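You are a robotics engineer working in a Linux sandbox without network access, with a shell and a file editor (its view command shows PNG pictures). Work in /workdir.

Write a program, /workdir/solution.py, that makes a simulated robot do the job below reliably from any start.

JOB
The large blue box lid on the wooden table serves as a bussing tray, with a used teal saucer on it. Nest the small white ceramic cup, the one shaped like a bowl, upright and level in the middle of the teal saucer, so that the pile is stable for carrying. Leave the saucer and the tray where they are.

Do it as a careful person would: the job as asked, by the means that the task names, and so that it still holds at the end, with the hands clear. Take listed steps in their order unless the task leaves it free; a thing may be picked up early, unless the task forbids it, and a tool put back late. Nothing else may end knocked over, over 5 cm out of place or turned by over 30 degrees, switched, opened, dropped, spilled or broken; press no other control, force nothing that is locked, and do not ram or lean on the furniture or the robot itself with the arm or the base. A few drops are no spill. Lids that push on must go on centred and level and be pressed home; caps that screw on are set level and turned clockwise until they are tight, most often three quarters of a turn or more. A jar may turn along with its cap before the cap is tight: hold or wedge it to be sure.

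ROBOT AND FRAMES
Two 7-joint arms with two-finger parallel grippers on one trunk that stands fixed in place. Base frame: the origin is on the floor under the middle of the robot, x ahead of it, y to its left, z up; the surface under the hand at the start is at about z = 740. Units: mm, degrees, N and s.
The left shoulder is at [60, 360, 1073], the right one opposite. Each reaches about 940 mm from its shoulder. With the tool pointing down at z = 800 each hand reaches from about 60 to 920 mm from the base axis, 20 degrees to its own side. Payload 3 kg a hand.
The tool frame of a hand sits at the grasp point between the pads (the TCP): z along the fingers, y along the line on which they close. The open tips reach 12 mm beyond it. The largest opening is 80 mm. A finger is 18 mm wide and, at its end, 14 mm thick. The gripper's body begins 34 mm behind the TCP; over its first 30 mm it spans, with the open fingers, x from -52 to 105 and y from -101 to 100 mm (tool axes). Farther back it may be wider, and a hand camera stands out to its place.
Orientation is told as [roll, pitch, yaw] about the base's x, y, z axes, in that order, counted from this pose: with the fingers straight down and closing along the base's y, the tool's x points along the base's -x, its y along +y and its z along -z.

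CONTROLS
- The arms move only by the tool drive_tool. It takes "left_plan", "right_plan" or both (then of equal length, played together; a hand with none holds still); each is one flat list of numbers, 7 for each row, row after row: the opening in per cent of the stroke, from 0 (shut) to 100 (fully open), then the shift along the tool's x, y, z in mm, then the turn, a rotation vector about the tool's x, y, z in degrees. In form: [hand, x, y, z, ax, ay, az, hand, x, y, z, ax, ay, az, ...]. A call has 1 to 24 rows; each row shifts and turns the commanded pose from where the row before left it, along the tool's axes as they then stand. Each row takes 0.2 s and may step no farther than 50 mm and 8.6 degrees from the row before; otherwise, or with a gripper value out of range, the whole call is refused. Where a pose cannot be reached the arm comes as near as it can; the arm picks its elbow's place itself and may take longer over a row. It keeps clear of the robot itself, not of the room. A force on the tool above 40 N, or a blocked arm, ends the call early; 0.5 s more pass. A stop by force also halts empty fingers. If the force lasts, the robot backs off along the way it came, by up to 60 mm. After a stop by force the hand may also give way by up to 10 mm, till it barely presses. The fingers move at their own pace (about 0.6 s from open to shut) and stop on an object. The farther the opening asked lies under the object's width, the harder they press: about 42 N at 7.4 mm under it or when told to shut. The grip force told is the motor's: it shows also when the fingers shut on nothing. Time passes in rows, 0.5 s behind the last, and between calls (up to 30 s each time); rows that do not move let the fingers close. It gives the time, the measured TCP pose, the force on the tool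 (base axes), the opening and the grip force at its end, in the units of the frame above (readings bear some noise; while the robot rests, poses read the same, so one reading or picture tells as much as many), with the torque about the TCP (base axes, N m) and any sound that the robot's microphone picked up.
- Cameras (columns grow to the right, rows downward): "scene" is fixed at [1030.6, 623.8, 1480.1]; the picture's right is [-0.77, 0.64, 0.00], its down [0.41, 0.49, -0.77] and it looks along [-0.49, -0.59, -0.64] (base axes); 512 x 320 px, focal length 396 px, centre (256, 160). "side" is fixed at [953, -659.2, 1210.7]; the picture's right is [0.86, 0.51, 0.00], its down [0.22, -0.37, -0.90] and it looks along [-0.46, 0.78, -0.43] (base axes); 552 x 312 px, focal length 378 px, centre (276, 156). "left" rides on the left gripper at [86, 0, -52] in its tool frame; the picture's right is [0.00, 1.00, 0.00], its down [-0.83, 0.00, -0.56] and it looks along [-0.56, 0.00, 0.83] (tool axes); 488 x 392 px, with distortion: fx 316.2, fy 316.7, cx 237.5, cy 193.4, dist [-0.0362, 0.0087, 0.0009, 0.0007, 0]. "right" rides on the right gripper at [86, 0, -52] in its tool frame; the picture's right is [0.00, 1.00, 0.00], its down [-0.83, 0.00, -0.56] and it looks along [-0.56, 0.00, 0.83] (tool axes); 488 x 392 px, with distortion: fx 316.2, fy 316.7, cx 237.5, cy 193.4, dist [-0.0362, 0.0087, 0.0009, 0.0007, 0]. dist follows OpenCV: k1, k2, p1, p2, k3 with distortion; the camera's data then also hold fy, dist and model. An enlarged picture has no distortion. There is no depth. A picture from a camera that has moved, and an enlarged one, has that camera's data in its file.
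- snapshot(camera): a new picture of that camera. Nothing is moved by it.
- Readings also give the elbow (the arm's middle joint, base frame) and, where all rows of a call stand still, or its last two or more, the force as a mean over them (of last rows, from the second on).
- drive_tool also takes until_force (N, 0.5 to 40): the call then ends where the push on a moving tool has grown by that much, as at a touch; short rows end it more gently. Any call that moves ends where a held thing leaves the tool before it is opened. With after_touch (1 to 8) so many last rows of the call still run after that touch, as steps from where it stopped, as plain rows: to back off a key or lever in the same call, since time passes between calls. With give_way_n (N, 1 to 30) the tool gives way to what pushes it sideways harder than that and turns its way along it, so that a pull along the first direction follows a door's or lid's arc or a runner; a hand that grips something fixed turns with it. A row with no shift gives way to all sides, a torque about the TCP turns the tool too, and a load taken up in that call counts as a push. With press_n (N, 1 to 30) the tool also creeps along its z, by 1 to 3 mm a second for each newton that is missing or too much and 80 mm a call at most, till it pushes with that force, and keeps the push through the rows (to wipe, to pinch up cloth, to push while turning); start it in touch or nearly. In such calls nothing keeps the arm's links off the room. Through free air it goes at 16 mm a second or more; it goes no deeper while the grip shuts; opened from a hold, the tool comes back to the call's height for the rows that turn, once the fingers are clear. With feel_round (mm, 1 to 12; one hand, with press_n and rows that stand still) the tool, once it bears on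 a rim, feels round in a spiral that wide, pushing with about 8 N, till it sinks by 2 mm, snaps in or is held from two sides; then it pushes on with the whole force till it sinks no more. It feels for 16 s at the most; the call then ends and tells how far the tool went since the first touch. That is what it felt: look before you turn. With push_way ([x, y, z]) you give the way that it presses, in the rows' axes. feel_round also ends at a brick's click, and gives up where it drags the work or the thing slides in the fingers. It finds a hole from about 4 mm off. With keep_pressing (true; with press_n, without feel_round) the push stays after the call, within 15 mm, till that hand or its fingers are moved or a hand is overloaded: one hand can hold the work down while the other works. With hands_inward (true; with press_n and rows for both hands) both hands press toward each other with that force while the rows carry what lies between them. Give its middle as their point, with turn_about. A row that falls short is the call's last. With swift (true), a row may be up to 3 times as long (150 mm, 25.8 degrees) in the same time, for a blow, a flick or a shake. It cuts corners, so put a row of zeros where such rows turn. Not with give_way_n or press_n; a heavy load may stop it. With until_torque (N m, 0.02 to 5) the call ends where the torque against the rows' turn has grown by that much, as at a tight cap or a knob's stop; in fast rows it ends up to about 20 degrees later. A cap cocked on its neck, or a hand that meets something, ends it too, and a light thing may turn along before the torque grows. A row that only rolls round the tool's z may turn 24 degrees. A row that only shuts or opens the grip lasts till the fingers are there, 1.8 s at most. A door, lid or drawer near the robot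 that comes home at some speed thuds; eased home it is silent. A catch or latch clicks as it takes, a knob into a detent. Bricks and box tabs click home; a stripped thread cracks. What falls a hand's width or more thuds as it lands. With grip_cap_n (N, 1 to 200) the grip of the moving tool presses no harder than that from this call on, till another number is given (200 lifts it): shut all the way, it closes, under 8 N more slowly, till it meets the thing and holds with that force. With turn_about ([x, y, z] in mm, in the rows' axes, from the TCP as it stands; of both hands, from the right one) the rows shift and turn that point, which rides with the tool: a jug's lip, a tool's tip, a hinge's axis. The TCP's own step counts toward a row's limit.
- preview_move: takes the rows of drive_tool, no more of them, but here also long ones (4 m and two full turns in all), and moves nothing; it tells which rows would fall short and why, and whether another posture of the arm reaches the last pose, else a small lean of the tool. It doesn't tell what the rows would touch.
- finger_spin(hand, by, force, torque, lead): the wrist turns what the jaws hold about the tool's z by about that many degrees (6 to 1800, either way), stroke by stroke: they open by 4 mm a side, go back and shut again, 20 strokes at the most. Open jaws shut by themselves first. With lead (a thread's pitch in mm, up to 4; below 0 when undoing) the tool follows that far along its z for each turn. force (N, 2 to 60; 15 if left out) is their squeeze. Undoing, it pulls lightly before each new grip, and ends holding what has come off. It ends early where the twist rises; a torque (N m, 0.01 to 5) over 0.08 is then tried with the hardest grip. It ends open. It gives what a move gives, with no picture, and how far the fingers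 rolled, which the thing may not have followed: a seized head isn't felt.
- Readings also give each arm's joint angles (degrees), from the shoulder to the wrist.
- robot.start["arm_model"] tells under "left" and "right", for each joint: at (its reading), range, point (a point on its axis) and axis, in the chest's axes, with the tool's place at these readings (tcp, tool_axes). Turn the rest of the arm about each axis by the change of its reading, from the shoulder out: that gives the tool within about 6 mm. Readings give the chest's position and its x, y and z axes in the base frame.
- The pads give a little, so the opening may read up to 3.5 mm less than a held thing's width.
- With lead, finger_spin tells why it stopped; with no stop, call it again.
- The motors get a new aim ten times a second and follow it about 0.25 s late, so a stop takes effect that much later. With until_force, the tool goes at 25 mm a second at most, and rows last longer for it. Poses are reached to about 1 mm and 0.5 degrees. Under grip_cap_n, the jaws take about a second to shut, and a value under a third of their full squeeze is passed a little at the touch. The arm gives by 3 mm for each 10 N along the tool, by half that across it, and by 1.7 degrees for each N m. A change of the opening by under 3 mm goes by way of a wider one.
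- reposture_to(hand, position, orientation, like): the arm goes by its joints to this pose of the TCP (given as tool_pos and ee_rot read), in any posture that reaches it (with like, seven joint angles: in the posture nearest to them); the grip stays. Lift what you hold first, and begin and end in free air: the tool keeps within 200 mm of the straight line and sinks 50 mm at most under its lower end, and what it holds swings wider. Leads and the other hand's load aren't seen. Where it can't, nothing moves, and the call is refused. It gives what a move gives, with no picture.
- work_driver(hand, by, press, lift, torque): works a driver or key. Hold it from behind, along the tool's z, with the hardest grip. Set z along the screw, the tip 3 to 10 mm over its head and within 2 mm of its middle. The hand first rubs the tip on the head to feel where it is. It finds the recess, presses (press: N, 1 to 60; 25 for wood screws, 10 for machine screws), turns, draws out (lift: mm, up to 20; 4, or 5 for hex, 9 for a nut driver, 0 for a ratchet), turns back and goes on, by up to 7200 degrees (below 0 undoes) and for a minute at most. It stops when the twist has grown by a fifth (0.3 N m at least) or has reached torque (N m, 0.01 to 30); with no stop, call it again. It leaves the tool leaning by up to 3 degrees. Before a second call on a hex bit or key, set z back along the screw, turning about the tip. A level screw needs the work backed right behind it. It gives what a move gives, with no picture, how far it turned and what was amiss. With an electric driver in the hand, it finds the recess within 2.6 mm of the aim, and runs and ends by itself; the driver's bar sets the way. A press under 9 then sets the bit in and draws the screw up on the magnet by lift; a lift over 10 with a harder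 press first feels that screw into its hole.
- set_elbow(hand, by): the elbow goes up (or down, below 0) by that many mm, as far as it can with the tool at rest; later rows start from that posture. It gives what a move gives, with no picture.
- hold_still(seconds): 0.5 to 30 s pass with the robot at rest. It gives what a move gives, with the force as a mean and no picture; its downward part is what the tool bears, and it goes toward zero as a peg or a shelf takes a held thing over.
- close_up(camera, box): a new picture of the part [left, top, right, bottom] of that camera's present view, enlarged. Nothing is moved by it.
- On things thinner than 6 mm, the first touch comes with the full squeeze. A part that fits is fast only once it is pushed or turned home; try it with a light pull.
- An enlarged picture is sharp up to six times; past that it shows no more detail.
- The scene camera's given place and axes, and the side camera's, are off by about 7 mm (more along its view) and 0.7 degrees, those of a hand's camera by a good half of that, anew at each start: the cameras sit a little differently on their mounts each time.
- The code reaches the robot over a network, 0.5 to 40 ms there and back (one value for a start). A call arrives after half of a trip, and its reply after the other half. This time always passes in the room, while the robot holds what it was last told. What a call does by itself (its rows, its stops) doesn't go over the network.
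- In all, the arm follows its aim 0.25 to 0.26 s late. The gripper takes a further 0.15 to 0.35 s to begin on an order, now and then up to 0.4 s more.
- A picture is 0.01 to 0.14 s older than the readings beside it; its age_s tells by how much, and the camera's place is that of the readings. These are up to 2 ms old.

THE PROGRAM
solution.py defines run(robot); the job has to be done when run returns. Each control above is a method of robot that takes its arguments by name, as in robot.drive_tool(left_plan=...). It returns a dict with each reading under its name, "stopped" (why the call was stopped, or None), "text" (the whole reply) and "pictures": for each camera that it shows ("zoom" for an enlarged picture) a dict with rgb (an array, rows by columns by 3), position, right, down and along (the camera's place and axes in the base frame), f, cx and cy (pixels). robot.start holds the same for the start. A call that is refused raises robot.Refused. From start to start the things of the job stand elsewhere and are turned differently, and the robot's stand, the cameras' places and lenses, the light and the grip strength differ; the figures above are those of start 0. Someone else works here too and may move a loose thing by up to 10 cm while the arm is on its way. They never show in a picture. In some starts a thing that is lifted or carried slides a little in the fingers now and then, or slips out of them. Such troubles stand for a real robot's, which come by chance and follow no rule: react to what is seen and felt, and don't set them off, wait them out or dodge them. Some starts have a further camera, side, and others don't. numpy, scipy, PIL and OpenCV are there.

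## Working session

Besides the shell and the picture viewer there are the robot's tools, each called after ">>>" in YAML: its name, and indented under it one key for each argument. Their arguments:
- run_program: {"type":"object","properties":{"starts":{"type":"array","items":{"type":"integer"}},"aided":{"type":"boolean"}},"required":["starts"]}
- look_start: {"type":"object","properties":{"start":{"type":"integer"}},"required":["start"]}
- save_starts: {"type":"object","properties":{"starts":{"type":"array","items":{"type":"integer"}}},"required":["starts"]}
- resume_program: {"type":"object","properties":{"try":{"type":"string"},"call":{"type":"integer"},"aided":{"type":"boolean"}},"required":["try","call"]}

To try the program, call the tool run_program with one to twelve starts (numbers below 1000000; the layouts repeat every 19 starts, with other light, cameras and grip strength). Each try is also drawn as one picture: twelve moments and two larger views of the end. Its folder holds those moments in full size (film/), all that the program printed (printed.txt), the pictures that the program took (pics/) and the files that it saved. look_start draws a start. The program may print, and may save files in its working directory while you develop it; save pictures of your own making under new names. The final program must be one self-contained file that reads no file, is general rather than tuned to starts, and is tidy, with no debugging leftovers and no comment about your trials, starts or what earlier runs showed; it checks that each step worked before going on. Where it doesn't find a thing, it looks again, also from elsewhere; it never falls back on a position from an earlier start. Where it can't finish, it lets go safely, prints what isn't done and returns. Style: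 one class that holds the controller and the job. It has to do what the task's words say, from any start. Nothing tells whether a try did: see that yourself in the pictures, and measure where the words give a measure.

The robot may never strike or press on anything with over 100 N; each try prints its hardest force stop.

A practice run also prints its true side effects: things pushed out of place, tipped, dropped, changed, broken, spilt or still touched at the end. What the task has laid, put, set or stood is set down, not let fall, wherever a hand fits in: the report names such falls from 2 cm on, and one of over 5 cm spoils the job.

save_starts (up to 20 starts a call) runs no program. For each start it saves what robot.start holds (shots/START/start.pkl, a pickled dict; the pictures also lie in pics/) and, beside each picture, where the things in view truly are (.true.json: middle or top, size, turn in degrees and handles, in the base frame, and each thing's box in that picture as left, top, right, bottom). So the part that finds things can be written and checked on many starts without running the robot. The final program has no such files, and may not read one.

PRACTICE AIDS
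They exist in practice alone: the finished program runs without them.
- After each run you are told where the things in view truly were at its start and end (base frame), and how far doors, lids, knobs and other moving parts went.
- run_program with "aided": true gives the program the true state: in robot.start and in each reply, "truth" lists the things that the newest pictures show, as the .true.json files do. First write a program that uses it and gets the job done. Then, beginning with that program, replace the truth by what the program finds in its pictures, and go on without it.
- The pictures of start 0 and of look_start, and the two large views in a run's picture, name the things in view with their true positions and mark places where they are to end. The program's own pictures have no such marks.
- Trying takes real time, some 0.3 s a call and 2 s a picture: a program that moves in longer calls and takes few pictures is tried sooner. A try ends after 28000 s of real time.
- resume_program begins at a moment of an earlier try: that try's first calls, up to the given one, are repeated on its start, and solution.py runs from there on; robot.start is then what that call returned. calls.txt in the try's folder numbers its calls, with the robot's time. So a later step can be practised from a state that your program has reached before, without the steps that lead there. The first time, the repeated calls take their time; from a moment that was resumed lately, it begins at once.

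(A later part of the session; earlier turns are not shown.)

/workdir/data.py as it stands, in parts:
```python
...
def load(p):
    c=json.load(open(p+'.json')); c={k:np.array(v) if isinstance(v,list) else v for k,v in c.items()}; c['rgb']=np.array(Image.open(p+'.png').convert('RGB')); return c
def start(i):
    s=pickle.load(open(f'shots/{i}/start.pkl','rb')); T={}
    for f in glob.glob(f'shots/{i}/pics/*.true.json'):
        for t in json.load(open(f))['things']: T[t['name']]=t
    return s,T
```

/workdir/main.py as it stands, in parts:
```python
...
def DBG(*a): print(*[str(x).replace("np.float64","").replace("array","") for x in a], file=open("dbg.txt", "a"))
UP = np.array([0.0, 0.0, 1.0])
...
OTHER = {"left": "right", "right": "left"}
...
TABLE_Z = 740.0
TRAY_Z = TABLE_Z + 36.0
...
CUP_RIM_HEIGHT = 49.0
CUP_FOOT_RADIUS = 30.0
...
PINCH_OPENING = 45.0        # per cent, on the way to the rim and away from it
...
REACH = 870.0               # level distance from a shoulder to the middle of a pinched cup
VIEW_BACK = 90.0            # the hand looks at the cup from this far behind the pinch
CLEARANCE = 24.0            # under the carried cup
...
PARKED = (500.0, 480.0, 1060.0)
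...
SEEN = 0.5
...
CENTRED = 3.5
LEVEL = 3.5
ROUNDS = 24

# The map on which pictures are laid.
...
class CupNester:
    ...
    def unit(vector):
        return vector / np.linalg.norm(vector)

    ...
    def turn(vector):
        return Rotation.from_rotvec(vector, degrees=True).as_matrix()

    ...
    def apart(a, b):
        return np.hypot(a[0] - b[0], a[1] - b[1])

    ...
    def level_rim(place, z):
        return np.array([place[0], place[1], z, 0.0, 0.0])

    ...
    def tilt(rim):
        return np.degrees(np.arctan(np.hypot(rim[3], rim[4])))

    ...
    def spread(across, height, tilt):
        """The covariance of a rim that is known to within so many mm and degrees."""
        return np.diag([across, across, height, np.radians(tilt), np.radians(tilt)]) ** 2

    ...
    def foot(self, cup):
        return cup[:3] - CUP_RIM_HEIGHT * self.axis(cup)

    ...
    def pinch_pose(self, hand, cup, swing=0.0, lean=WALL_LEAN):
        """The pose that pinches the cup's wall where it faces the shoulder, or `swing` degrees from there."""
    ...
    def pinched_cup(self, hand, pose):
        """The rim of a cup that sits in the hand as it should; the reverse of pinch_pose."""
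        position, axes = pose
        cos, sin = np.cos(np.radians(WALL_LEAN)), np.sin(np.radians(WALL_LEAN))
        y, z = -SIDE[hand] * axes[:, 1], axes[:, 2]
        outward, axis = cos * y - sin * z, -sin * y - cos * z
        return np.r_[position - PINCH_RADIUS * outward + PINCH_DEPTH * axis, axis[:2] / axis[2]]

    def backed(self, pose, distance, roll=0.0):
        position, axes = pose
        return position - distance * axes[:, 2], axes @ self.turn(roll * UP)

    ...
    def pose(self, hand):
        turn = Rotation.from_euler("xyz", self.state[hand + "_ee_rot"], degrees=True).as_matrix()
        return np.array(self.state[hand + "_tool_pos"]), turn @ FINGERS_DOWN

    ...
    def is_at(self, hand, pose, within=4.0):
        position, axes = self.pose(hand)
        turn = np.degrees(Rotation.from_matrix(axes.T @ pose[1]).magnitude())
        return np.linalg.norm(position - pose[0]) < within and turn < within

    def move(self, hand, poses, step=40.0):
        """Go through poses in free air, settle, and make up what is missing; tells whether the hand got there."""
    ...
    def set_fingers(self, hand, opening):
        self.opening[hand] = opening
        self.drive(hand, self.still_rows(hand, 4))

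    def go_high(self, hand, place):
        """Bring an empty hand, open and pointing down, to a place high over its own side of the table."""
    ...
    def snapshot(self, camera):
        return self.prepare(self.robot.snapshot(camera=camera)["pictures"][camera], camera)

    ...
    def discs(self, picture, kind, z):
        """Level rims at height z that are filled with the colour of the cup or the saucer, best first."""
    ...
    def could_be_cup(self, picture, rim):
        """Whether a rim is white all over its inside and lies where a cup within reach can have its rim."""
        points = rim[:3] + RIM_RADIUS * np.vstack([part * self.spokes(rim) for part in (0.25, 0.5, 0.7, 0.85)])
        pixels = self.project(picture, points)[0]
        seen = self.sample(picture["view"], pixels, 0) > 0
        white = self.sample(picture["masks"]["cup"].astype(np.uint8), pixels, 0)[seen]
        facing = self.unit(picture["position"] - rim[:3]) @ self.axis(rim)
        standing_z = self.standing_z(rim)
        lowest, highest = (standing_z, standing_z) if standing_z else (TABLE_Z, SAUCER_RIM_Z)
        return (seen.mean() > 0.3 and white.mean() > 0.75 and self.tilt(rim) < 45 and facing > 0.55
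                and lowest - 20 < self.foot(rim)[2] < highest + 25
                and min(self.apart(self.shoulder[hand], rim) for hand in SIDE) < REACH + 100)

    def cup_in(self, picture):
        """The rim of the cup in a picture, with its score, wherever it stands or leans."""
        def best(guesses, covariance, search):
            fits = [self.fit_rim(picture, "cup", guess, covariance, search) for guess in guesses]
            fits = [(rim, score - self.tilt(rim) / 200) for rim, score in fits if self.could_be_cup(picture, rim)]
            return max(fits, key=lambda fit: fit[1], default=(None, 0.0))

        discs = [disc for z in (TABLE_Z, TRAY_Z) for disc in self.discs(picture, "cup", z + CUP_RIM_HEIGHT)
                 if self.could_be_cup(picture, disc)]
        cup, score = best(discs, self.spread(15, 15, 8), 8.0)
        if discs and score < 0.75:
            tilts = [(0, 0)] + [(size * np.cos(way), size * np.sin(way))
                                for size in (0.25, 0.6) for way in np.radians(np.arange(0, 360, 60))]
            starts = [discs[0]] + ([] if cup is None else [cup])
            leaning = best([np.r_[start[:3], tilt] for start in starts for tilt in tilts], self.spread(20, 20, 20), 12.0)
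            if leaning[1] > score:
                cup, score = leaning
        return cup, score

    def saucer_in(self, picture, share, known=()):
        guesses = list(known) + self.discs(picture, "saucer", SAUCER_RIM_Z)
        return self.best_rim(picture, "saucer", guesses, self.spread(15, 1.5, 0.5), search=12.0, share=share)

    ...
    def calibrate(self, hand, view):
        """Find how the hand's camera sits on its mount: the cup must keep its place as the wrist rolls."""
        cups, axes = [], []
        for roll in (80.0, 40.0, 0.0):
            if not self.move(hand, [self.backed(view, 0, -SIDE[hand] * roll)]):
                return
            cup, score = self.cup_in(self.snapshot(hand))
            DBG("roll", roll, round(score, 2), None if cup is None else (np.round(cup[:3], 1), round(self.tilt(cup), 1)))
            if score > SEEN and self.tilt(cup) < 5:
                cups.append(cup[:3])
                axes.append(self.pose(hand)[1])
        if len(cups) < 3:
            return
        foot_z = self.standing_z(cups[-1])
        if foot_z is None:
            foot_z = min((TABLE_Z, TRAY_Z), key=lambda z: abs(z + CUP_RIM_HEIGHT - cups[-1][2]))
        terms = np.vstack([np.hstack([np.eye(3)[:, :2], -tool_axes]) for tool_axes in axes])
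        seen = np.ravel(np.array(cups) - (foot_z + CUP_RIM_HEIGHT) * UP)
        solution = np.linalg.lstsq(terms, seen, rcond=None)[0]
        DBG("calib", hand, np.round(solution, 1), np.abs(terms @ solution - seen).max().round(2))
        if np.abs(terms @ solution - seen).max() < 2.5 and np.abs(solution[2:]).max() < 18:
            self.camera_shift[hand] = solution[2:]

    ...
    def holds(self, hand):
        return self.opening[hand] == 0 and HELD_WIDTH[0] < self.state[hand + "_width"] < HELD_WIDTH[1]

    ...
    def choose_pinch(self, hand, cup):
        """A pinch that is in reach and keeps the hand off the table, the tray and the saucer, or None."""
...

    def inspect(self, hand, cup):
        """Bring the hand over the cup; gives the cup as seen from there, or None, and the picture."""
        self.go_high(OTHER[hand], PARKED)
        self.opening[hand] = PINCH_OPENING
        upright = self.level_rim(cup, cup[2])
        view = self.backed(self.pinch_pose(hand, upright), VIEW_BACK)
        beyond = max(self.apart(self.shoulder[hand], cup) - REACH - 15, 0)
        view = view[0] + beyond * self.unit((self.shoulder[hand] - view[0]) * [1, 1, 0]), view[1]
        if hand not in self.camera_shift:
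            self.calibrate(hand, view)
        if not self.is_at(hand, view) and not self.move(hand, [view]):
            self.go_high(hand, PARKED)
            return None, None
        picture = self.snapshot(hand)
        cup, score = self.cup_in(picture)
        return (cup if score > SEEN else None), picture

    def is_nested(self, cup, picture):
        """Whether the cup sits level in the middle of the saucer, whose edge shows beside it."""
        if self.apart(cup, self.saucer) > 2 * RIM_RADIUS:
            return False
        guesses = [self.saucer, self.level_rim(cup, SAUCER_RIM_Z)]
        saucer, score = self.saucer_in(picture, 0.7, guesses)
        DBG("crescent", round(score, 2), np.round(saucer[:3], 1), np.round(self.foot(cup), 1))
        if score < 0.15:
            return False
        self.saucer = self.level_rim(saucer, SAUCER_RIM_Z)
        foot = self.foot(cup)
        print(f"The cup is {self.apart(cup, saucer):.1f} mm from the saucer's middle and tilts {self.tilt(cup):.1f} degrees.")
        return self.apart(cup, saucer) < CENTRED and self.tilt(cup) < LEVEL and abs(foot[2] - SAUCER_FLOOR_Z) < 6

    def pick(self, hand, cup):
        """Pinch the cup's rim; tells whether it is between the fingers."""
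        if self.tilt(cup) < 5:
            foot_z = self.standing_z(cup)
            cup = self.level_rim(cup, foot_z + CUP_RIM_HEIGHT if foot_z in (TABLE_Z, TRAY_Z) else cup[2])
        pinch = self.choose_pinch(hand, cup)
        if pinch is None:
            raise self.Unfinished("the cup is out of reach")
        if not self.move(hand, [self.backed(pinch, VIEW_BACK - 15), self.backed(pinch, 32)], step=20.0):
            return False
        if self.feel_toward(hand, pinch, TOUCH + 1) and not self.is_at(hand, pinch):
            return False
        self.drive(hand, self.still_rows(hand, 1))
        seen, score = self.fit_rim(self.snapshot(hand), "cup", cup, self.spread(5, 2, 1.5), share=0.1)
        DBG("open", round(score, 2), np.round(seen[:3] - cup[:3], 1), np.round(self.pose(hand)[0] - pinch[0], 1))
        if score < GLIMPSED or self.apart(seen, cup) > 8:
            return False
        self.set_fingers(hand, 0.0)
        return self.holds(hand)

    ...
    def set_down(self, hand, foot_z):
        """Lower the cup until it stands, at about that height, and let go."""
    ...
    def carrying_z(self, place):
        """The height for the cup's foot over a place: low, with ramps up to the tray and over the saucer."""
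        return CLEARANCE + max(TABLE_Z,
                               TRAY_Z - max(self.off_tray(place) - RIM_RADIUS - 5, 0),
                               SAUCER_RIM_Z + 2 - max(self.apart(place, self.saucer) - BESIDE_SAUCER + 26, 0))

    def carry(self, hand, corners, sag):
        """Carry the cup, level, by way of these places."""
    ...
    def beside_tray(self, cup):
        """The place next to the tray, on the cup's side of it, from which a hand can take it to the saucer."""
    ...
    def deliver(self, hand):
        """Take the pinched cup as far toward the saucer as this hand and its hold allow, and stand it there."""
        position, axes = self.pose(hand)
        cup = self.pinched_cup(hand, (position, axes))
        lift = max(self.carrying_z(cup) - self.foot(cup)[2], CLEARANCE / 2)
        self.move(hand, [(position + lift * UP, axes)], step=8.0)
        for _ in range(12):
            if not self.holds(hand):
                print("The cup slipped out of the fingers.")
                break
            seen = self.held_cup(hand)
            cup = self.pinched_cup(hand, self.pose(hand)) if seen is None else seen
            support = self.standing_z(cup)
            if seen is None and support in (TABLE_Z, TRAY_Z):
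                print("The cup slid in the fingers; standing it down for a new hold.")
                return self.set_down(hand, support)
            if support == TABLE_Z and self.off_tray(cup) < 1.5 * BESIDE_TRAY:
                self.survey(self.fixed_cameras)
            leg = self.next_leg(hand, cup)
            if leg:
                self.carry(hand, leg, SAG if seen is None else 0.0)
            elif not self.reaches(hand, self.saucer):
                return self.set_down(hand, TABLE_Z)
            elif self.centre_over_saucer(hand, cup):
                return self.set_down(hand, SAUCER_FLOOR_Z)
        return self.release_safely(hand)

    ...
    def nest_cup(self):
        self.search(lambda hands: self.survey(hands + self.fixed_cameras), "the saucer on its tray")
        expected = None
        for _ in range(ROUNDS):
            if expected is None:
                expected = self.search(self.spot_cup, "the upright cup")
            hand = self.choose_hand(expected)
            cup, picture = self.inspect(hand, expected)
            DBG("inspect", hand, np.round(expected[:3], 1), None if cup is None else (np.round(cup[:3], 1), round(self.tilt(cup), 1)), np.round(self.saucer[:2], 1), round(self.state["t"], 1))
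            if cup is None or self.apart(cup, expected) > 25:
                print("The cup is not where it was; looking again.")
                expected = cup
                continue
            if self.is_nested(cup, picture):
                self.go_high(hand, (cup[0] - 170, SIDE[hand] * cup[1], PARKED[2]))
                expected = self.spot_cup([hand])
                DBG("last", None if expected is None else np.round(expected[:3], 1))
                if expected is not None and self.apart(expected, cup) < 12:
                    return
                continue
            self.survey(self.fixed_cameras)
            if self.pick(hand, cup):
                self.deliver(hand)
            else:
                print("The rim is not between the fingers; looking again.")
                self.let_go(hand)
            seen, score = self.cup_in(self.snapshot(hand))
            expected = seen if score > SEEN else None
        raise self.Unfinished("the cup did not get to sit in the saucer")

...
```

```bash
cd /workdir && python - <<'EOF'
s=open('main.py').read()
def rep(a,b):
    global s
    assert s.count(a)==1,(s.count(a),a)
    s=s.replace(a,b)
old=s[s.index("    def inspect(self"):s.index("    def is_nested(self")]
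rep(old,'''    def inspect(self, hand, cup):
        """Bring the hand over the cup's mouth; gives the cup as seen from there, or None, and the picture."""
        self.go_high(OTHER[hand], PARKED)
        self.opening[hand] = PINCH_OPENING
        leaning_pinch = self.choose_pinch(hand, cup) if self.tilt(cup) > 2 * LEANING else None
        position, axes = self.backed(leaning_pinch or self.pinch_pose(hand, self.level_rim(cup, cup[2])), VIEW_BACK)
        beyond = max(self.apart(self.shoulder[hand], cup) - REACH - 15, 0)
        view = position + beyond * self.unit((self.shoulder[hand] - position) * [1, 1, 0]), axes
        if hand not in self.camera_shift and not leaning_pinch:
            self.calibrate(hand, view)
        if not self.is_at(hand, view) and not self.move(hand, [view]):
            self.go_high(hand, PARKED)
            return None, None
        picture = self.snapshot(hand)
        cup, score = self.cup_in(picture, [cup])
        return (cup if score > SEEN else None), picture

''')
rep("    def cup_in(self, picture):","    def cup_in(self, picture, known=()):")
old=s[s.index("        discs = [disc for z in"):s.index("    def saucer_in(self")]
rep(old,'''        discs = [disc for z in (TABLE_Z, TRAY_Z) for disc in self.discs(picture, "cup", z + CUP_RIM_HEIGHT)]
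        guesses = [disc for disc in discs if self.could_be_cup(picture, disc)] + list(known)
        cup, score = best(guesses, self.spread(15, 15, 8), 8.0)
        if guesses and score < 0.75:
            tilts = [(0, 0)] + [(size * np.cos(way), size * np.sin(way))
                                for size in (0.25, 0.6) for way in np.radians(np.arange(0, 360, 60))]
            middles = [rim[:3] for rim in (guesses[0], cup) if rim is not None]
            leaning = best([np.r_[middle, tilt] for middle in middles for tilt in tilts], self.spread(20, 20, 20), 12.0)
            if leaning[1] > score:
                cup, score = leaning
        return cup, score

''')
rep("facing > 0.55","facing > 0.5")
rep("self.tilt(rim) < 45 and","self.tilt(rim) < 50 and")
rep("if score > SEEN and self.tilt(cup) < 5:","if score > SEEN and self.tilt(cup) < LEANING:")
rep("        if self.tilt(cup) < 5:\n","        if self.tilt(cup) < LEANING:\n")
rep("LEVEL = 3.5\n","LEVEL = 3.5\nLEANING = 5.0\n")
rep("if cup is None or self.apart(cup, expected) > 25:","if cup is None or self.apart(cup, expected) > 25 or self.tilt(cup - expected) > 15:")
rep('''        lift = max(self.carrying_z(cup) - self.foot(cup)[2], CLEARANCE / 2)
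''','''        lowest = self.foot(cup)[2] - CUP_FOOT_RADIUS * np.sin(np.radians(self.tilt(cup)))
        lift = max(self.carrying_z(cup) - lowest, CLEARANCE / 2)
''')
open('main.py','w').write(s)
EOF
cat > droptest.py <<'EOF'


import builtins, sys
def print(*a): DBG("PRINT", *a)
ROUNDS = 7
class Dropper(CupNester):
    """test only: lets the cup fall on the move, at a given distance from the saucer"""
    at = None
    def truth(self, tag):
        T = {t["name"]: t for t in self.robot.snapshot(camera="scene").get("truth", [])}
        DBG("TRUTH", tag, *[f"{k[:4]} {T[k]['centre']} {T[k].get('tilt')}" for k in ("dip dish", "trinket dish", "box lid") if k in T])
    def drive(self, hand, rows, **options):
        if self.at is not None and self.holds(hand) and not options:
            position, axes = self.pose(hand)
            for k, row in enumerate(rows):
                position = position + axes @ np.array(row[1:4]); axes = axes @ self.turn(np.array(row[4:]))
                if self.apart(self.pinched_cup(hand, (position, axes)), self.saucer) < self.at and np.hypot(*row[1:3]) > 8:
                    rows = [list(r) for r in rows] + [[0.0] * 7 for _ in range(3)]
                    for r in rows[k:k + 3]: r[0] = 14.0
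                    self.at = None
                    super().drive(hand, rows); self.set_fingers(hand, 0.0); self.truth("dropped")
                    return "dropped"
        return super().drive(hand, rows, **options)
    def test(self):
        rng = np.random.default_rng(int(abs(self.robot.start["right_tool_pos"][1]) * 10) + SEED)
        out = []
        for n in range(REPEATS):
            at = self.at = float(rng.choice([rng.uniform(190, 260), rng.uniform(70, 140)]))
            DBG("=== trial", n, round(at)); t0 = self.state["t"]
            try:
                self.nest_cup()
            except self.Unfinished as e:
                self.truth("FAILED"); builtins.print("trial", n, round(at), "FAILED", e); return
            self.truth("done"); self.at = None
            out.append(f"{at:.0f}:{self.state['t'] - t0:.0f}s")
            if n == REPEATS - 1: break
            for _ in range(3):
                cup, _ = self.inspect("right", self.level_rim(self.saucer, 830))
                if cup is not None and self.pick("right", cup):
                    p, a = self.pose("right"); self.move("right", [(p + 50 * UP, a)], step=15.0)
                    self.carry("right", [self.beside_tray(self.saucer + [0, 99, 0, 0, 0]) + [rng.uniform(-50, 0), 20]], 0.0)
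                    self.set_down("right", TABLE_Z); self.go_high("right", (520, 100, 1090)); break
        builtins.print("ok", out)


def run(robot):
    Dropper(robot).test()
EOF
(cat main.py; echo "SEED=0; REPEATS=5"; cat droptest.py) > solution.py; python -c "import solution"
```

```text
(no output)
```

>>> run_program:
  starts: [8,16,7,14,15,1]
  aided: true

```text
start 8: the program crashed; ended at 0 s after 0 calls; force stops 0; side effects: none; picture: runs/011_start8/film.png
truly, at the start (base frame, mm): dip dish middle [738.0, 61.0, 765.0], turned -143.0 degrees; trinket dish middle [700.0, -200.0, 789.0], turned -90.0 degrees; box lid middle [700.0, -200.0, 758.0], turned -90.0 degrees; top rail middle [930.0, -400.0, 957.0], turned 78.0 degrees; glazed beach photo middle [930.0, -400.0, 853.0], turned 78.0 degrees; cream candle key middle [849.0, 270.0, 760.0], slid to -0.0 (shut 0.0, open 2.0); floating frame middle [930.0, -400.0, 854.0], turned 78.0 degrees; flameless candle middle [880.0, 270.0, 791.0], turned -90.0 degrees; top turn clip middle [850.0, -156.0, 757.0], turned to 0.0 degrees (shut 0.0, open 90.0); flameless candle middle [900.0, 380.0, 806.0], turned -90.0 degrees
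truly, at the end (base frame, mm): dip dish middle [738.0, 61.0, 765.0], turned -143.0 degrees; trinket dish middle [700.0, -200.0, 789.0], turned -90.0 degrees; box lid middle [700.0, -200.0, 758.0], turned -90.0 degrees; top rail middle [930.0, -400.0, 957.0], turned 78.0 degrees; glazed beach photo middle [930.0, -400.0, 853.0], turned 78.0 degrees; cream candle key middle [849.0, 270.0, 760.0], slid to -0.0 (shut 0.0, open 2.0); floating frame middle [930.0, -400.0, 854.0], turned 78.0 degrees; flameless candle middle [880.0, 270.0, 791.0], turned -90.0 degrees; top turn clip middle [850.0, -156.0, 757.0], turned to 0.0 degrees (shut 0.0, open 90.0); flameless candle middle [900.0, 380.0, 806.0], turned -90.0 degrees
truly, parts that move: cream candle key slides from 0 (shut) to 2 (open) mm: -0 at the start, -0 to -0 on the way, -0 at the end; top turn clip turns from 0 (shut) to 90 (open) degrees: 0 at the start, 0 to 0 on the way, 0 at the end
Traceback (most recent call last):
  File "solution.py", line 816, in run
    Dropper(robot).test()
    ~~~~~~~~~~~~~~~~~~~^^
  File "solution.py", line 798, in test
    DBG("=== trial", n, round(at)); t0 = self.state["t"]
    ~~~^^^^^^^^^^^^^^^^^^^^^^^^^^^
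  File "solution.py", line 14, in DBG
    def DBG(*a): print(*[str(x).replace("np.float64","").replace("array","") for x in a], file=open("dbg.txt", "a"))
                 ~~~~~^^^^^^^^^^^^^^^^^^^^^^^^^^^^^^^^^^^^^^^^^^^^^^^^^^^^^^^^^^^^^^^^^^^^^^^^^^^^^^^^^^^^^^^^^^^^^^
TypeError: print() got an unexpected keyword argument 'file'

start 16: the program crashed; ended at 0 s after 0 calls; force stops 0; side effects: none; picture: runs/011_start16/film.png
truly, at the start (base frame, mm): dip dish middle [730.0, 76.0, 765.0], turned 100.0 degrees; trinket dish middle [800.0, -250.0, 789.0], turned -90.0 degrees
truly, at the end (base frame, mm): dip dish middle [730.0, 76.0, 765.0], turned 100.0 degrees; trinket dish middle [800.0, -250.0, 789.0], turned -90.0 degrees
Traceback (most recent call last):
  File "solution.py", line 816, in run
    Dropper(robot).test()
    ~~~~~~~~~~~~~~~~~~~^^
  File "solution.py", line 798, in test
    DBG("=== trial", n, round(at)); t0 = self.state["t"]
    ~~~^^^^^^^^^^^^^^^^^^^^^^^^^^^
  File "solution.py", line 14, in DBG
    def DBG(*a): print(*[str(x).replace("np.float64","").replace("array","") for x in a], file=open("dbg.txt", "a"))
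                 ~~~~~^^^^^^^^^^^^^^^^^^^^^^^^^^^^^^^^^^^^^^^^^^^^^^^^^^^^^^^^^^^^^^^^^^^^^^^^^^^^^^^^^^^^^^^^^^^^^^
TypeError: print() got an unexpected keyword argument 'file'

start 7: the program crashed; ended at 0 s after 0 calls; force stops 0; side effects: none; picture: runs/011_start7/film.png
truly, at the start (base frame, mm): dip dish middle [732.0, 146.0, 765.0], turned -132.0 degrees; trinket dish middle [750.0, -250.0, 789.0], turned -90.0 degrees; box lid middle [750.0, -250.0, 758.0], turned -90.0 degrees; cream candle key middle [899.0, 220.0, 760.0], slid to -0.0 (shut 0.0, open 2.0); flameless candle middle [930.0, 220.0, 791.0], turned -90.0 degrees; flameless candle middle [950.0, 330.0, 806.0], turned -90.0 degrees
truly, at the end (base frame, mm): dip dish middle [732.0, 146.0, 765.0], turned -132.0 degrees; trinket dish middle [750.0, -250.0, 789.0], turned -90.0 degrees; box lid middle [750.0, -250.0, 758.0], turned -90.0 degrees; cream candle key middle [899.0, 220.0, 760.0], slid to -0.0 (shut 0.0, open 2.0); flameless candle middle [930.0, 220.0, 791.0], turned -90.0 degrees; flameless candle middle [950.0, 330.0, 806.0], turned -90.0 degrees
truly, parts that move: cream candle key slides from 0 (shut) to 2 (open) mm: -0 at the start, -0 to -0 on the way, -0 at the end
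Traceback (most recent call last):
  File "solution.py", line 816, in run
    Dropper(robot).test()
    ~~~~~~~~~~~~~~~~~~~^^
  File "solution.py", line 798, in test
    DBG("=== trial", n, round(at)); t0 = self.state["t"]
    ~~~^^^^^^^^^^^^^^^^^^^^^^^^^^^
  File "solution.py", line 14, in DBG
    def DBG(*a): print(*[str(x).replace("np.float64","").replace("array","") for x in a], file=open("dbg.txt", "a"))
                 ~~~~~^^^^^^^^^^^^^^^^^^^^^^^^^^^^^^^^^^^^^^^^^^^^^^^^^^^^^^^^^^^^^^^^^^^^^^^^^^^^^^^^^^^^^^^^^^^^^^
TypeError: print() got an unexpected keyword argument 'file'

start 14: the program crashed; ended at 0 s after 0 calls; force stops 0; side effects: none; picture: runs/011_start14/film.png
truly, at the start (base frame, mm): dip dish middle [674.0, 201.0, 765.0], turned -79.0 degrees; trinket dish middle [700.0, -200.0, 789.0], turned -90.0 degrees; box lid middle [700.0, -200.0, 758.0], turned -90.0 degrees; top rail middle [930.0, -400.0, 957.0], turned 78.0 degrees; glazed beach photo middle [930.0, -400.0, 853.0], turned 78.0 degrees; top turn clip middle [850.0, -156.0, 757.0], turned to 0.0 degrees (shut 0.0, open 90.0); floating frame middle [930.0, -400.0, 854.0], turned 78.0 degrees
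truly, at the end (base frame, mm): dip dish middle [674.0, 201.0, 765.0], turned -79.0 degrees; trinket dish middle [700.0, -200.0, 789.0], turned -90.0 degrees; box lid middle [700.0, -200.0, 758.0], turned -90.0 degrees; top rail middle [930.0, -400.0, 957.0], turned 78.0 degrees; glazed beach photo middle [930.0, -400.0, 853.0], turned 78.0 degrees; top turn clip middle [850.0, -156.0, 757.0], turned to 0.0 degrees (shut 0.0, open 90.0); floating frame middle [930.0, -400.0, 854.0], turned 78.0 degrees
truly, parts that move: top turn clip turns from 0 (shut) to 90 (open) degrees: 0 at the start, 0 to 0 on the way, 0 at the end
Traceback (most recent call last):
  File "solution.py", line 816, in run
    Dropper(robot).test()
    ~~~~~~~~~~~~~~~~~~~^^
  File "solution.py", line 798, in test
    DBG("=== trial", n, round(at)); t0 = self.state["t"]
    ~~~^^^^^^^^^^^^^^^^^^^^^^^^^^^
  File "solution.py", line 14, in DBG
    def DBG(*a): print(*[str(x).replace("np.float64","").replace("array","") for x in a], file=open("dbg.txt", "a"))
                 ~~~~~^^^^^^^^^^^^^^^^^^^^^^^^^^^^^^^^^^^^^^^^^^^^^^^^^^^^^^^^^^^^^^^^^^^^^^^^^^^^^^^^^^^^^^^^^^^^^^
TypeError: print() got an unexpected keyword argument 'file'

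start 15: the program crashed; ended at 0 s after 0 calls; force stops 0; side effects: none; picture: runs/011_start15/film.png
truly, at the start (base frame, mm): dip dish middle [620.0, 83.0, 765.0], turned 126.0 degrees; trinket dish middle [700.0, -250.0, 789.0], turned -90.0 degrees; box lid middle [700.0, -250.0, 758.0], turned -90.0 degrees; cream candle key middle [849.0, 220.0, 760.0], slid to -0.0 (shut 0.0, open 2.0); flameless candle middle [880.0, 220.0, 791.0], turned -90.0 degrees; top rail middle [930.0, -450.0, 957.0], turned 78.0 degrees; top turn clip middle [850.0, -206.0, 757.0], turned to 0.0 degrees (shut 0.0, open 90.0); flameless candle middle [900.0, 330.0, 806.0], turned -90.0 degrees; green candle key middle [869.0, 330.0, 760.0], slid to -0.0 (shut 0.0, open 2.0)
truly, at the end (base frame, mm): dip dish middle [620.0, 83.0, 765.0], turned 126.0 degrees; trinket dish middle [700.0, -250.0, 789.0], turned -90.0 degrees; box lid middle [700.0, -250.0, 758.0], turned -90.0 degrees; cream candle key middle [849.0, 220.0, 760.0], slid to -0.0 (shut 0.0, open 2.0); flameless candle middle [880.0, 220.0, 791.0], turned -90.0 degrees; top rail middle [930.0, -450.0, 957.0], turned 78.0 degrees; top turn clip middle [850.0, -206.0, 757.0], turned to 0.0 degrees (shut 0.0, open 90.0); flameless candle middle [900.0, 330.0, 806.0], turned -90.0 degrees; green candle key middle [869.0, 330.0, 760.0], slid to -0.0 (shut 0.0, open 2.0)
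truly, parts that move: cream candle key slides from 0 (shut) to 2 (open) mm: -0 at the start, -0 to -0 on the way, -0 at the end; top turn clip turns from 0 (shut) to 90 (open) degrees: 0 at the start, 0 to 0 on the way, 0 at the end; green candle key slides from 0 (shut) to 2 (open) mm: -0 at the start, -0 to -0 on the way, -0 at the end
Traceback (most recent call last):
  File "solution.py", line 816, in run
    Dropper(robot).test()
    ~~~~~~~~~~~~~~~~~~~^^
  File "solution.py", line 798, in test
    DBG("=== trial", n, round(at)); t0 = self.state["t"]
    ~~~^^^^^^^^^^^^^^^^^^^^^^^^^^^
  File "solution.py", line 14, in DBG
    def DBG(*a): print(*[str(x).replace("np.float64","").replace("array","") for x in a], file=open("dbg.txt", "a"))
                 ~~~~~^^^^^^^^^^^^^^^^^^^^^^^^^^^^^^^^^^^^^^^^^^^^^^^^^^^^^^^^^^^^^^^^^^^^^^^^^^^^^^^^^^^^^^^^^^^^^^
TypeError: print() got an unexpected keyword argument 'file'

start 1: the program crashed; ended at 0 s after 0 calls; force stops 0; side effects: none; picture: runs/011_start1/film.png
truly, at the start (base frame, mm): dip dish middle [760.0, 120.0, 765.0], turned 108.0 degrees; trinket dish middle [750.0, -200.0, 789.0], turned -90.0 degrees; box lid middle [750.0, -200.0, 758.0], turned -90.0 degrees; cream candle key middle [899.0, 270.0, 760.0], slid to -0.0 (shut 0.0, open 2.0); flameless candle middle [930.0, 270.0, 791.0], turned -90.0 degrees; flameless candle middle [950.0, 380.0, 806.0], turned -90.0 degrees; green candle key middle [920.0, 380.0, 760.0], slid to -0.0 (shut 0.0, open 2.0); top rail middle [980.0, -400.0, 957.0], turned 78.0 degrees
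truly, at the end (base frame, mm): dip dish middle [760.0, 120.0, 765.0], turned 108.0 degrees; trinket dish middle [750.0, -200.0, 789.0], turned -90.0 degrees; box lid middle [750.0, -200.0, 758.0], turned -90.0 degrees; cream candle key middle [899.0, 270.0, 760.0], slid to -0.0 (shut 0.0, open 2.0); flameless candle middle [930.0, 270.0, 791.0], turned -90.0 degrees; flameless candle middle [950.0, 380.0, 806.0], turned -90.0 degrees; green candle key middle [920.0, 380.0, 760.0], slid to -0.0 (shut 0.0, open 2.0); top rail middle [980.0, -400.0, 957.0], turned 78.0 degrees
truly, parts that move: cream candle key slides from 0 (shut) to 2 (open) mm: -0 at the start, -0 to -0 on the way, -0 at the end; green candle key slides from 0 (shut) to 2 (open) mm: -0 at the start, -0 to -0 on the way, -0 at the end
Traceback (most recent call last):
  File "solution.py", line 816, in run
    Dropper(robot).test()
    ~~~~~~~~~~~~~~~~~~~^^
  File "solution.py", line 798, in test
    DBG("=== trial", n, round(at)); t0 = self.state["t"]
    ~~~^^^^^^^^^^^^^^^^^^^^^^^^^^^
  File "solution.py", line 14, in DBG
    def DBG(*a): print(*[str(x).replace("np.float64","").replace("array","") for x in a], file=open("dbg.txt", "a"))
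                 ~~~~~^^^^^^^^^^^^^^^^^^^^^^^^^^^^^^^^^^^^^^^^^^^^^^^^^^^^^^^^^^^^^^^^^^^^^^^^^^^^^^^^^^^^^^^^^^^^^^
TypeError: print() got an unexpected keyword argument 'file'
```

```bash
cd /workdir && python - <<'EOF'
s=open('main.py').read()
a='def DBG(*a): print(*[str(x).replace("np.float64","").replace("array","") for x in a], file=open("dbg.txt", "a"))'
assert a in s
s=s.replace(a,'def DBG(*a): open("dbg.txt", "a").write(" ".join(str(x).replace("np.float64","").replace("array","") for x in a) + "\\n")')
open('main.py','w').write(s)
EOF
(cat main.py; echo "SEED=0; REPEATS=5"; cat droptest.py) > solution.py; cd /tmp && python -c "
import sys; sys.path.insert(0,'/workdir')
import solution; solution.print('x',1)"; cat /tmp/dbg.txt; python - <<'EOF'
import json,glob
print(json.load(open(glob.glob('/workdir/shots/1/pics/*scene*.true.json')[0]))['things'][0])
EOF
```

```text
PRINT x 1
{'name': 'dip dish', 'centre': [760.0, 120.0, 765.0], 'size': [110.0, 107.0, 50.0], 'yaw': 108.0, 'tilt': 0, 'foot_top_z': [740.0, 790.0], 'box': [238, 254, 301, 313]}
```

>>> run_program:
  starts: [8,16,7,14,15,1]
  aided: true

```text
start 8: the program ran to its end; ended at 588 s after 453 calls; force stops 0; side effects: none; picture: runs/012_start8/film.png
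truly, at the start (base frame, mm): dip dish middle [738.0, 61.0, 765.0], turned -143.0 degrees; trinket dish middle [700.0, -200.0, 789.0], turned -90.0 degrees; box lid middle [700.0, -200.0, 758.0], turned -90.0 degrees; top rail middle [930.0, -400.0, 957.0], turned 78.0 degrees; glazed beach photo middle [930.0, -400.0, 853.0], turned 78.0 degrees; cream candle key middle [849.0, 270.0, 760.0], slid to -0.0 (shut 0.0, open 2.0); floating frame middle [930.0, -400.0, 854.0], turned 78.0 degrees; flameless candle middle [880.0, 270.0, 791.0], turned -90.0 degrees; top turn clip middle [850.0, -156.0, 757.0], turned to 0.0 degrees (shut 0.0, open 90.0); flameless candle middle [900.0, 380.0, 806.0], turned -90.0 degrees
truly, at the end (base frame, mm): dip dish middle [695.0, -199.0, 806.0], turned -98.0 degrees; trinket dish middle [695.0, -199.0, 789.0], turned -94.0 degrees; box lid middle [699.0, -212.0, 758.0], turned -89.0 degrees; top turn clip middle [850.0, -156.0, 757.0], turned to 0.0 degrees (shut 0.0, open 90.0)
truly, parts that move: cream candle key slides from 0 (shut) to 2 (open) mm: -0 at the start, -0 to -0 on the way, -0 at the end; top turn clip turns from 0 (shut) to 90 (open) degrees: 0 at the start, 0 to 0 on the way, 0 at the end; right turn clip turns from 0 (shut) to 90 (open) degrees: 0 at the start, 0 to 0 on the way, 0 at the end; walnut frame easel leg turns from 0 (shut) to 32 (open) degrees: -0 at the start, -0 to -0 on the way, -0 at the end; left turn clip turns from 0 (shut) to 90 (open) degrees: 0 at the start, 0 to 0 on the way, 0 at the end; bottom turn clip turns from 0 (shut) to 90 (open) degrees: 0 at the start, 0 to 0 on the way, 0 at the end; left framing table drawer slides from 0 (shut) to 685 (open) mm: 0 at the start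, 0 to 0 on the way, 0 at the end; green candle key slides from 0 (shut) to 2 (open) mm: -0 at the start, -0 to -0 on the way, -0 at the end
ok ['230:68s', '81:110s', '124:94s', '226:97s', '96:102s']

start 16: the program ran to its end; ended at 515 s after 372 calls; force stops 0; side effects: none; picture: runs/012_start16/film.png
truly, at the start (base frame, mm): dip dish middle [730.0, 76.0, 765.0], turned 100.0 degrees; trinket dish middle [800.0, -250.0, 789.0], turned -90.0 degrees
truly, at the end (base frame, mm): dip dish middle [799.0, -252.0, 806.0], turned 93.0 degrees; trinket dish middle [799.0, -252.0, 789.0], turned -89.0 degrees; box lid middle [800.0, -252.0, 758.0], turned -90.0 degrees; top turn clip middle [950.0, -206.0, 757.0], turned to 0.0 degrees (shut 0.0, open 90.0)
truly, parts that move: cream candle key slides from 0 (shut) to 2 (open) mm: -0 at the start, -0 to -0 on the way, -0 at the end; top turn clip turns from 0 (shut) to 90 (open) degrees: 0 at the start, 0 to 0 on the way, 0 at the end; right turn clip turns from 0 (shut) to 90 (open) degrees: 0 at the start, 0 to 0 on the way, 0 at the end; green candle key slides from 0 (shut) to 2 (open) mm: -0 at the start, -0 to -0 on the way, -0 at the end; walnut frame easel leg turns from 0 (shut) to 32 (open) degrees: -0 at the start, -0 to -0 on the way, -0 at the end; left framing table drawer slides from 0 (shut) to 685 (open) mm: 0 at the start, 0 to 0 on the way, 0 at the end; left turn clip turns from 0 (shut) to 90 (open) degrees: 0 at the start, 0 to 0 on the way, 0 at the end; bottom turn clip turns from 0 (shut) to 90 (open) degrees: 0 at the start, 0 to 0 on the way, 0 at the end
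ok ['80:154s', '232:60s', '218:61s', '229:60s', '249:61s']

start 7: the program ran to its end; ended at 461 s after 370 calls; force stops 0; side effects: none; picture: runs/012_start7/film.png
truly, at the start (base frame, mm): dip dish middle [732.0, 146.0, 765.0], turned -132.0 degrees; trinket dish middle [750.0, -250.0, 789.0], turned -90.0 degrees; box lid middle [750.0, -250.0, 758.0], turned -90.0 degrees; cream candle key middle [899.0, 220.0, 760.0], slid to -0.0 (shut 0.0, open 2.0); flameless candle middle [930.0, 220.0, 791.0], turned -90.0 degrees; flameless candle middle [950.0, 330.0, 806.0], turned -90.0 degrees
truly, at the end (base frame, mm): dip dish middle [748.0, -269.0, 806.0], turned -129.0 degrees; trinket dish middle [748.0, -269.0, 789.0], turned -96.0 degrees; box lid middle [750.0, -254.0, 758.0], turned -90.0 degrees; top turn clip middle [900.0, -206.0, 757.0], turned to 0.0 degrees (shut 0.0, open 90.0)
truly, parts that move: cream candle key slides from 0 (shut) to 2 (open) mm: -0 at the start, -0 to -0 on the way, -0 at the end; green candle key slides from 0 (shut) to 2 (open) mm: -0 at the start, -0 to -0 on the way, -0 at the end; right turn clip turns from 0 (shut) to 90 (open) degrees: 0 at the start, 0 to 0 on the way, 0 at the end; left framing table drawer slides from 0 (shut) to 685 (open) mm: 0 at the start, 0 to 0 on the way, 0 at the end; top turn clip turns from 0 (shut) to 90 (open) degrees: 0 at the start, 0 to 0 on the way, 0 at the end; walnut frame easel leg turns from 0 (shut) to 32 (open) degrees: -0 at the start, -0 to -0 on the way, -0 at the end; bottom turn clip turns from 0 (shut) to 90 (open) degrees: 0 at the start, 0 to 0 on the way, 0 at the end; left turn clip turns from 0 (shut) to 90 (open) degrees: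 0 at the start, 0 to 0 on the way, 0 at the end
ok ['117:71s', '241:80s', '98:58s', '217:59s', '89:78s']

start 14: the program ran to its end; ended at 137 s after 120 calls; force stops 0; side effects: none; picture: runs/012_start14/film.png
truly, at the start (base frame, mm): dip dish middle [674.0, 201.0, 765.0], turned -79.0 degrees; trinket dish middle [700.0, -200.0, 789.0], turned -90.0 degrees; box lid middle [700.0, -200.0, 758.0], turned -90.0 degrees; top rail middle [930.0, -400.0, 957.0], turned 78.0 degrees; glazed beach photo middle [930.0, -400.0, 853.0], turned 78.0 degrees; top turn clip middle [850.0, -156.0, 757.0], turned to 0.0 degrees (shut 0.0, open 90.0); floating frame middle [930.0, -400.0, 854.0], turned 78.0 degrees
truly, at the end (base frame, mm): dip dish middle [672.0, 205.0, 765.0], turned -73.0 degrees; trinket dish middle [700.0, -200.0, 789.0], turned -90.0 degrees; cream candle key middle [849.0, 270.0, 760.0], slid to -0.0 (shut 0.0, open 2.0); flameless candle middle [880.0, 270.0, 791.0], turned -90.0 degrees; autumn print middle [920.0, 100.0, 741.0]; green candle key middle [870.0, 380.0, 760.0], slid to -0.0 (shut 0.0, open 2.0); flameless candle middle [900.0, 380.0, 806.0], turned -90.0 degrees; box lid middle [700.0, -200.0, 758.0], turned -90.0 degrees; right turn clip middle [940.0, -34.0, 757.0], turned to 0.0 degrees (shut 0.0, open 90.0); left framing table drawer middle [903.0, 258.0, 611.0], slid to 0.0 (shut 0.0, open 685.0); top turn clip middle [850.0, -156.0, 757.0], turned to 0.0 degrees (shut 0.0, open 90.0); forest picture middle [945.0, -106.0, 753.0], turned -87.0 degrees; walnut frame middle [944.0, -106.0, 748.0], turned -87.0 degrees; walnut frame easel leg middle [964.0, -85.0, 758.0], turned to -0.0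 degrees (shut 0.0, open 32.0)
truly, parts that move: top turn clip turns from 0 (shut) to 90 (open) degrees: 0 at the start, 0 to 0 on the way, 0 at the end; cream candle key slides from 0 (shut) to 2 (open) mm: -0 at the start, -0 to -0 on the way, -0 at the end; green candle key slides from 0 (shut) to 2 (open) mm: -0 at the start, -0 to -0 on the way, -0 at the end; right turn clip turns from 0 (shut) to 90 (open) degrees: 0 at the start, 0 to 0 on the way, 0 at the end; left framing table drawer slides from 0 (shut) to 685 (open) mm: 0 at the start, 0 to 0 on the way, 0 at the end; walnut frame easel leg turns from 0 (shut) to 32 (open) degrees: -0 at the start, -0 to -0 on the way, -0 at the end
trial 0 126 FAILED the cup did not get to sit in the saucer

start 15: the program ran to its end; ended at 534 s after 398 calls; force stops 0; side effects: none; picture: runs/012_start15/film.png
truly, at the start (base frame, mm): dip dish middle [620.0, 83.0, 765.0], turned 126.0 degrees; trinket dish middle [700.0, -250.0, 789.0], turned -90.0 degrees; box lid middle [700.0, -250.0, 758.0], turned -90.0 degrees; cream candle key middle [849.0, 220.0, 760.0], slid to -0.0 (shut 0.0, open 2.0); flameless candle middle [880.0, 220.0, 791.0], turned -90.0 degrees; top rail middle [930.0, -450.0, 957.0], turned 78.0 degrees; top turn clip middle [850.0, -206.0, 757.0], turned to 0.0 degrees (shut 0.0, open 90.0); flameless candle middle [900.0, 330.0, 806.0], turned -90.0 degrees; green candle key middle [869.0, 330.0, 760.0], slid to -0.0 (shut 0.0, open 2.0)
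truly, at the end (base frame, mm): dip dish middle [693.0, -263.0, 806.0], turned 124.0 degrees; trinket dish middle [693.0, -263.0, 789.0], turned -88.0 degrees; box lid middle [700.0, -256.0, 758.0], turned -90.0 degrees; top turn clip middle [850.0, -206.0, 757.0], turned to 0.0 degrees (shut 0.0, open 90.0)
truly, parts that move: cream candle key slides from 0 (shut) to 2 (open) mm: -0 at the start, -0 to -0 on the way, -0 at the end; top turn clip turns from 0 (shut) to 90 (open) degrees: 0 at the start, 0 to 0 on the way, 0 at the end; green candle key slides from 0 (shut) to 2 (open) mm: -0 at the start, -0 to -0 on the way, -0 at the end; right turn clip turns from 0 (shut) to 90 (open) degrees: 0 at the start, 0 to 0 on the way, 0 at the end; left framing table drawer slides from 0 (shut) to 685 (open) mm: 0 at the start, 0 to 0 on the way, 0 at the end; walnut frame easel leg turns from 0 (shut) to 32 (open) degrees: -0 at the start, -0 to -0 on the way, -0 at the end; left turn clip turns from 0 (shut) to 90 (open) degrees: 0 at the start, 0 to 0 on the way, 0 at the end; second hand turns from 0 (shut) to 360 (open) degrees: -0 at the start, -0 to -0 on the way, -0 at the end
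ok ['70:98s', '129:75s', '216:72s', '108:70s', '205:93s']

start 1: the program ran to its end; ended at 502 s after 391 calls; force stops 0; side effects: none; picture: runs/012_start1/film.png
truly, at the start (base frame, mm): dip dish middle [760.0, 120.0, 765.0], turned 108.0 degrees; trinket dish middle [750.0, -200.0, 789.0], turned -90.0 degrees; box lid middle [750.0, -200.0, 758.0], turned -90.0 degrees; cream candle key middle [899.0, 270.0, 760.0], slid to -0.0 (shut 0.0, open 2.0); flameless candle middle [930.0, 270.0, 791.0], turned -90.0 degrees; flameless candle middle [950.0, 380.0, 806.0], turned -90.0 degrees; green candle key middle [920.0, 380.0, 760.0], slid to -0.0 (shut 0.0, open 2.0); top rail middle [980.0, -400.0, 957.0], turned 78.0 degrees
truly, at the end (base frame, mm): dip dish middle [750.0, -211.0, 806.0], turned 154.0 degrees; trinket dish middle [750.0, -211.0, 789.0], turned -88.0 degrees; box lid middle [750.0, -208.0, 758.0], turned -90.0 degrees; top turn clip middle [900.0, -156.0, 757.0], turned to 0.0 degrees (shut 0.0, open 90.0)
truly, parts that move: cream candle key slides from 0 (shut) to 2 (open) mm: -0 at the start, -0 to -0 on the way, -0 at the end; green candle key slides from 0 (shut) to 2 (open) mm: -0 at the start, -0 to -0 on the way, -0 at the end; right turn clip turns from 0 (shut) to 90 (open) degrees: 0 at the start, 0 to 0 on the way, 0 at the end; top turn clip turns from 0 (shut) to 90 (open) degrees: 0 at the start, 0 to 0 on the way, 0 at the end; walnut frame easel leg turns from 0 (shut) to 32 (open) degrees: -0 at the start, -0 to -0 on the way, -0 at the end; left framing table drawer slides from 0 (shut) to 685 (open) mm: 0 at the start, 0 to 0 on the way, 0 at the end; left turn clip turns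 from 0 (shut) to 90 (open) degrees: 0 at the start, 0 to 0 on the way, 0 at the end; bottom turn clip turns from 0 (shut) to 90 (open) degrees: 0 at the start, 0 to 0 on the way, 0 at the end
ok ['95:85s', '218:83s', '238:67s', '124:55s', '223:83s']
```

```bash
cd /workdir && grep -v "^roll\|^move off\|^feel" runs/012_start14/dbg.txt | cut -c1-130 | head -24; ls runs/012_start14/pics | grep png | sed -n 8,30p | tr '\n' ' '; echo; grep -h "TRUTH dropped" runs/012_*/dbg.txt | cut -d']' -f1,2 | cut -c19-52 | tr '\n' ';'; echo; for k in open held; do echo $k; for s in 8 16 7 15 1; do echo " $s:" $(grep -h "^$k" runs/012_start$s/dbg.txt | awk '{print $2}' | sort -n | head -9 | tr '\n' ' '); done; done
```

```text
=== trial 0 126
calib right [674.  200.7  -0.9   3.1  -3. ] 0.43
inspect right [670.9 204.  795.6] (([673.9, 200.8, 789.3]), (0.8)) [ 696.  -205.4] 13.4
open 0.74 [ 0.5 -0.5 -0.2] [ 0.   0.4 -0.2]
held 0.18 [-0.5  0.3  0.6] 0.3 3.6
PRINT The cup slid in the fingers; standing it down for a new hold.
inspect right [673.2 202.1 789.2] (([673.2, 202. , 789.5]), (0.9)) [ 696.  -205.4] 31.2
open 0.73 [ 0.6 -0.2 -0.2] [ 0.3 -0.1  0.6]
held 0.16 [-0.3  0.4 -0.6] 0.3 3.1
PRINT The cup slid in the fingers; standing it down for a new hold.
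inspect right [672.4 203.  789.2] (([672.4, 203.1, 789.1]), (1.0)) [ 696.  -205.4] 48.5
open 0.76 [ 0.5 -0.5 -0.1] [0.6 0.5 0.8]
held 0.16 [-0.2  0.4 -1.1] 0.3 2.6
PRINT The cup slid in the fingers; standing it down for a new hold.
inspect right [671.9 204.4 789.2] (([671.9, 204.3, 789.3]), (0.9)) [ 696.  -205.4] 66.0
open 0.75 [ 0.6 -0.7 -0.2] [ 0.6 -0.2  1.1]
held 0.22 [-0.1  0.3 -1.1] 0.2 2.3
PRINT The cup slid in the fingers; standing it down for a new hold.
inspect right [672.5 204.6 789.3] (([672.5, 204.5, 789.3]), (1.0)) [ 696.  -205.4] 83.6
open 0.71 [ 0.6 -0.7 -0.1] [ 0.9 -0.   0. ]
held 0.15 [ 0.1 -0.1 -0.1] 0.7 2.5
PRINT The cup slid in the fingers; standing it down for a new hold.
inspect right [672.1 205.2 789.4] (([672.1, 205.1, 789.4]), (1.0)) [ 696.  -205.4] 101.2
open 0.72 [ 0.7 -0.5 -0.1] [-0.2 -0.1  0.1]
004_side.png 005_left.png 006_right.png 007_zoom.png 011_right.png 013_right.png 016_right.png 017_right.png 018_scene.png 019_side.png 025_right.png 028_right.png 033_right.png 034_right.png 035_scene.png 036_side.png 042_right.png 045_right.png 050_right.png 051_right.png 052_scene.png 053_side.png 059_right.png 
 [739.0, -103.0, 801.0] 2 trin [75; [742.0, 3.0, 769.0] 8 trin [752.0; [748.0, 14.0, 765.0] 0 trin [753.; [744.0, -86.0, 800.0] 0 trin [750; [730.0, 8.0, 765.0] 0 trin [748.0; [696.0, -163.0, 811.0] 28 trin [7; [697.0, -130.0, 800.0] 0 trin [69; [695.0, -45.0, 769.0] 8 trin [696; [687.0, -158.0, 801.0] 2 trin [69; [693.0, -54.0, 775.0] 25 trin [69; [801.0, -166.0, 812.0] 31 trin [8; [778.0, -42.0, 769.0] 8 trin [799; [771.0, -45.0, 769.0] 9 trin [797; [779.0, -34.0, 765.0] 0 trin [798; [803.0, -4.0, 765.0] 0 trin [799.; [745.0, -151.0, 801.0] 2 trin [75; [736.0, -18.0, 765.0] 0 trin [749; [741.0, -157.0, 801.0] 2 trin [74; [722.0, -47.0, 769.0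] 9 trin [747; [738.0, -167.0, 801.0] 2 trin [74; [734.0, 8.0, 769.0] 8 trin [700.0; [685.0, -117.0, 811.0] 28 trin [6; [643.0, 1.0, 769.0] 9 trin [697.0; [687.0, 22.0, 765.0] 0 trin [697.; [694.0, -117.0, 812.0] 33 trin [6;
open
 8: 0.53 0.59 0.59 0.6 0.62 0.62 0.63 0.68 0.7
 16: 0.91 0.91 0.95 0.95 0.95 0.95 0.95 0.98 1.0
 7: 0.63 0.72 0.79 0.79 0.84 0.91 0.91 0.92 0.93
 15: 0.08 0.68 0.74 0.78 0.78 0.79 0.85 0.88 0.92
 1: 0.55 0.63 0.65 0.65 0.67 0.68 0.69 0.71 0.71
held
 8: 0.19 0.6 0.62 0.64 0.65 0.71 0.74 0.77 0.81
 16: 0.69 0.7 0.73 0.81 0.81 0.87 0.88 0.89 0.91
 7: 0.19 0.8 0.9 0.91 0.91 0.92 0.94 0.96 0.96
 15: 0.5 0.87 0.91 0.92 0.95 0.95 0.95 0.96 0.96
 1: 0.0 0.02 0.06 0.09 0.12 0.5 0.58 0.79 0.88
```

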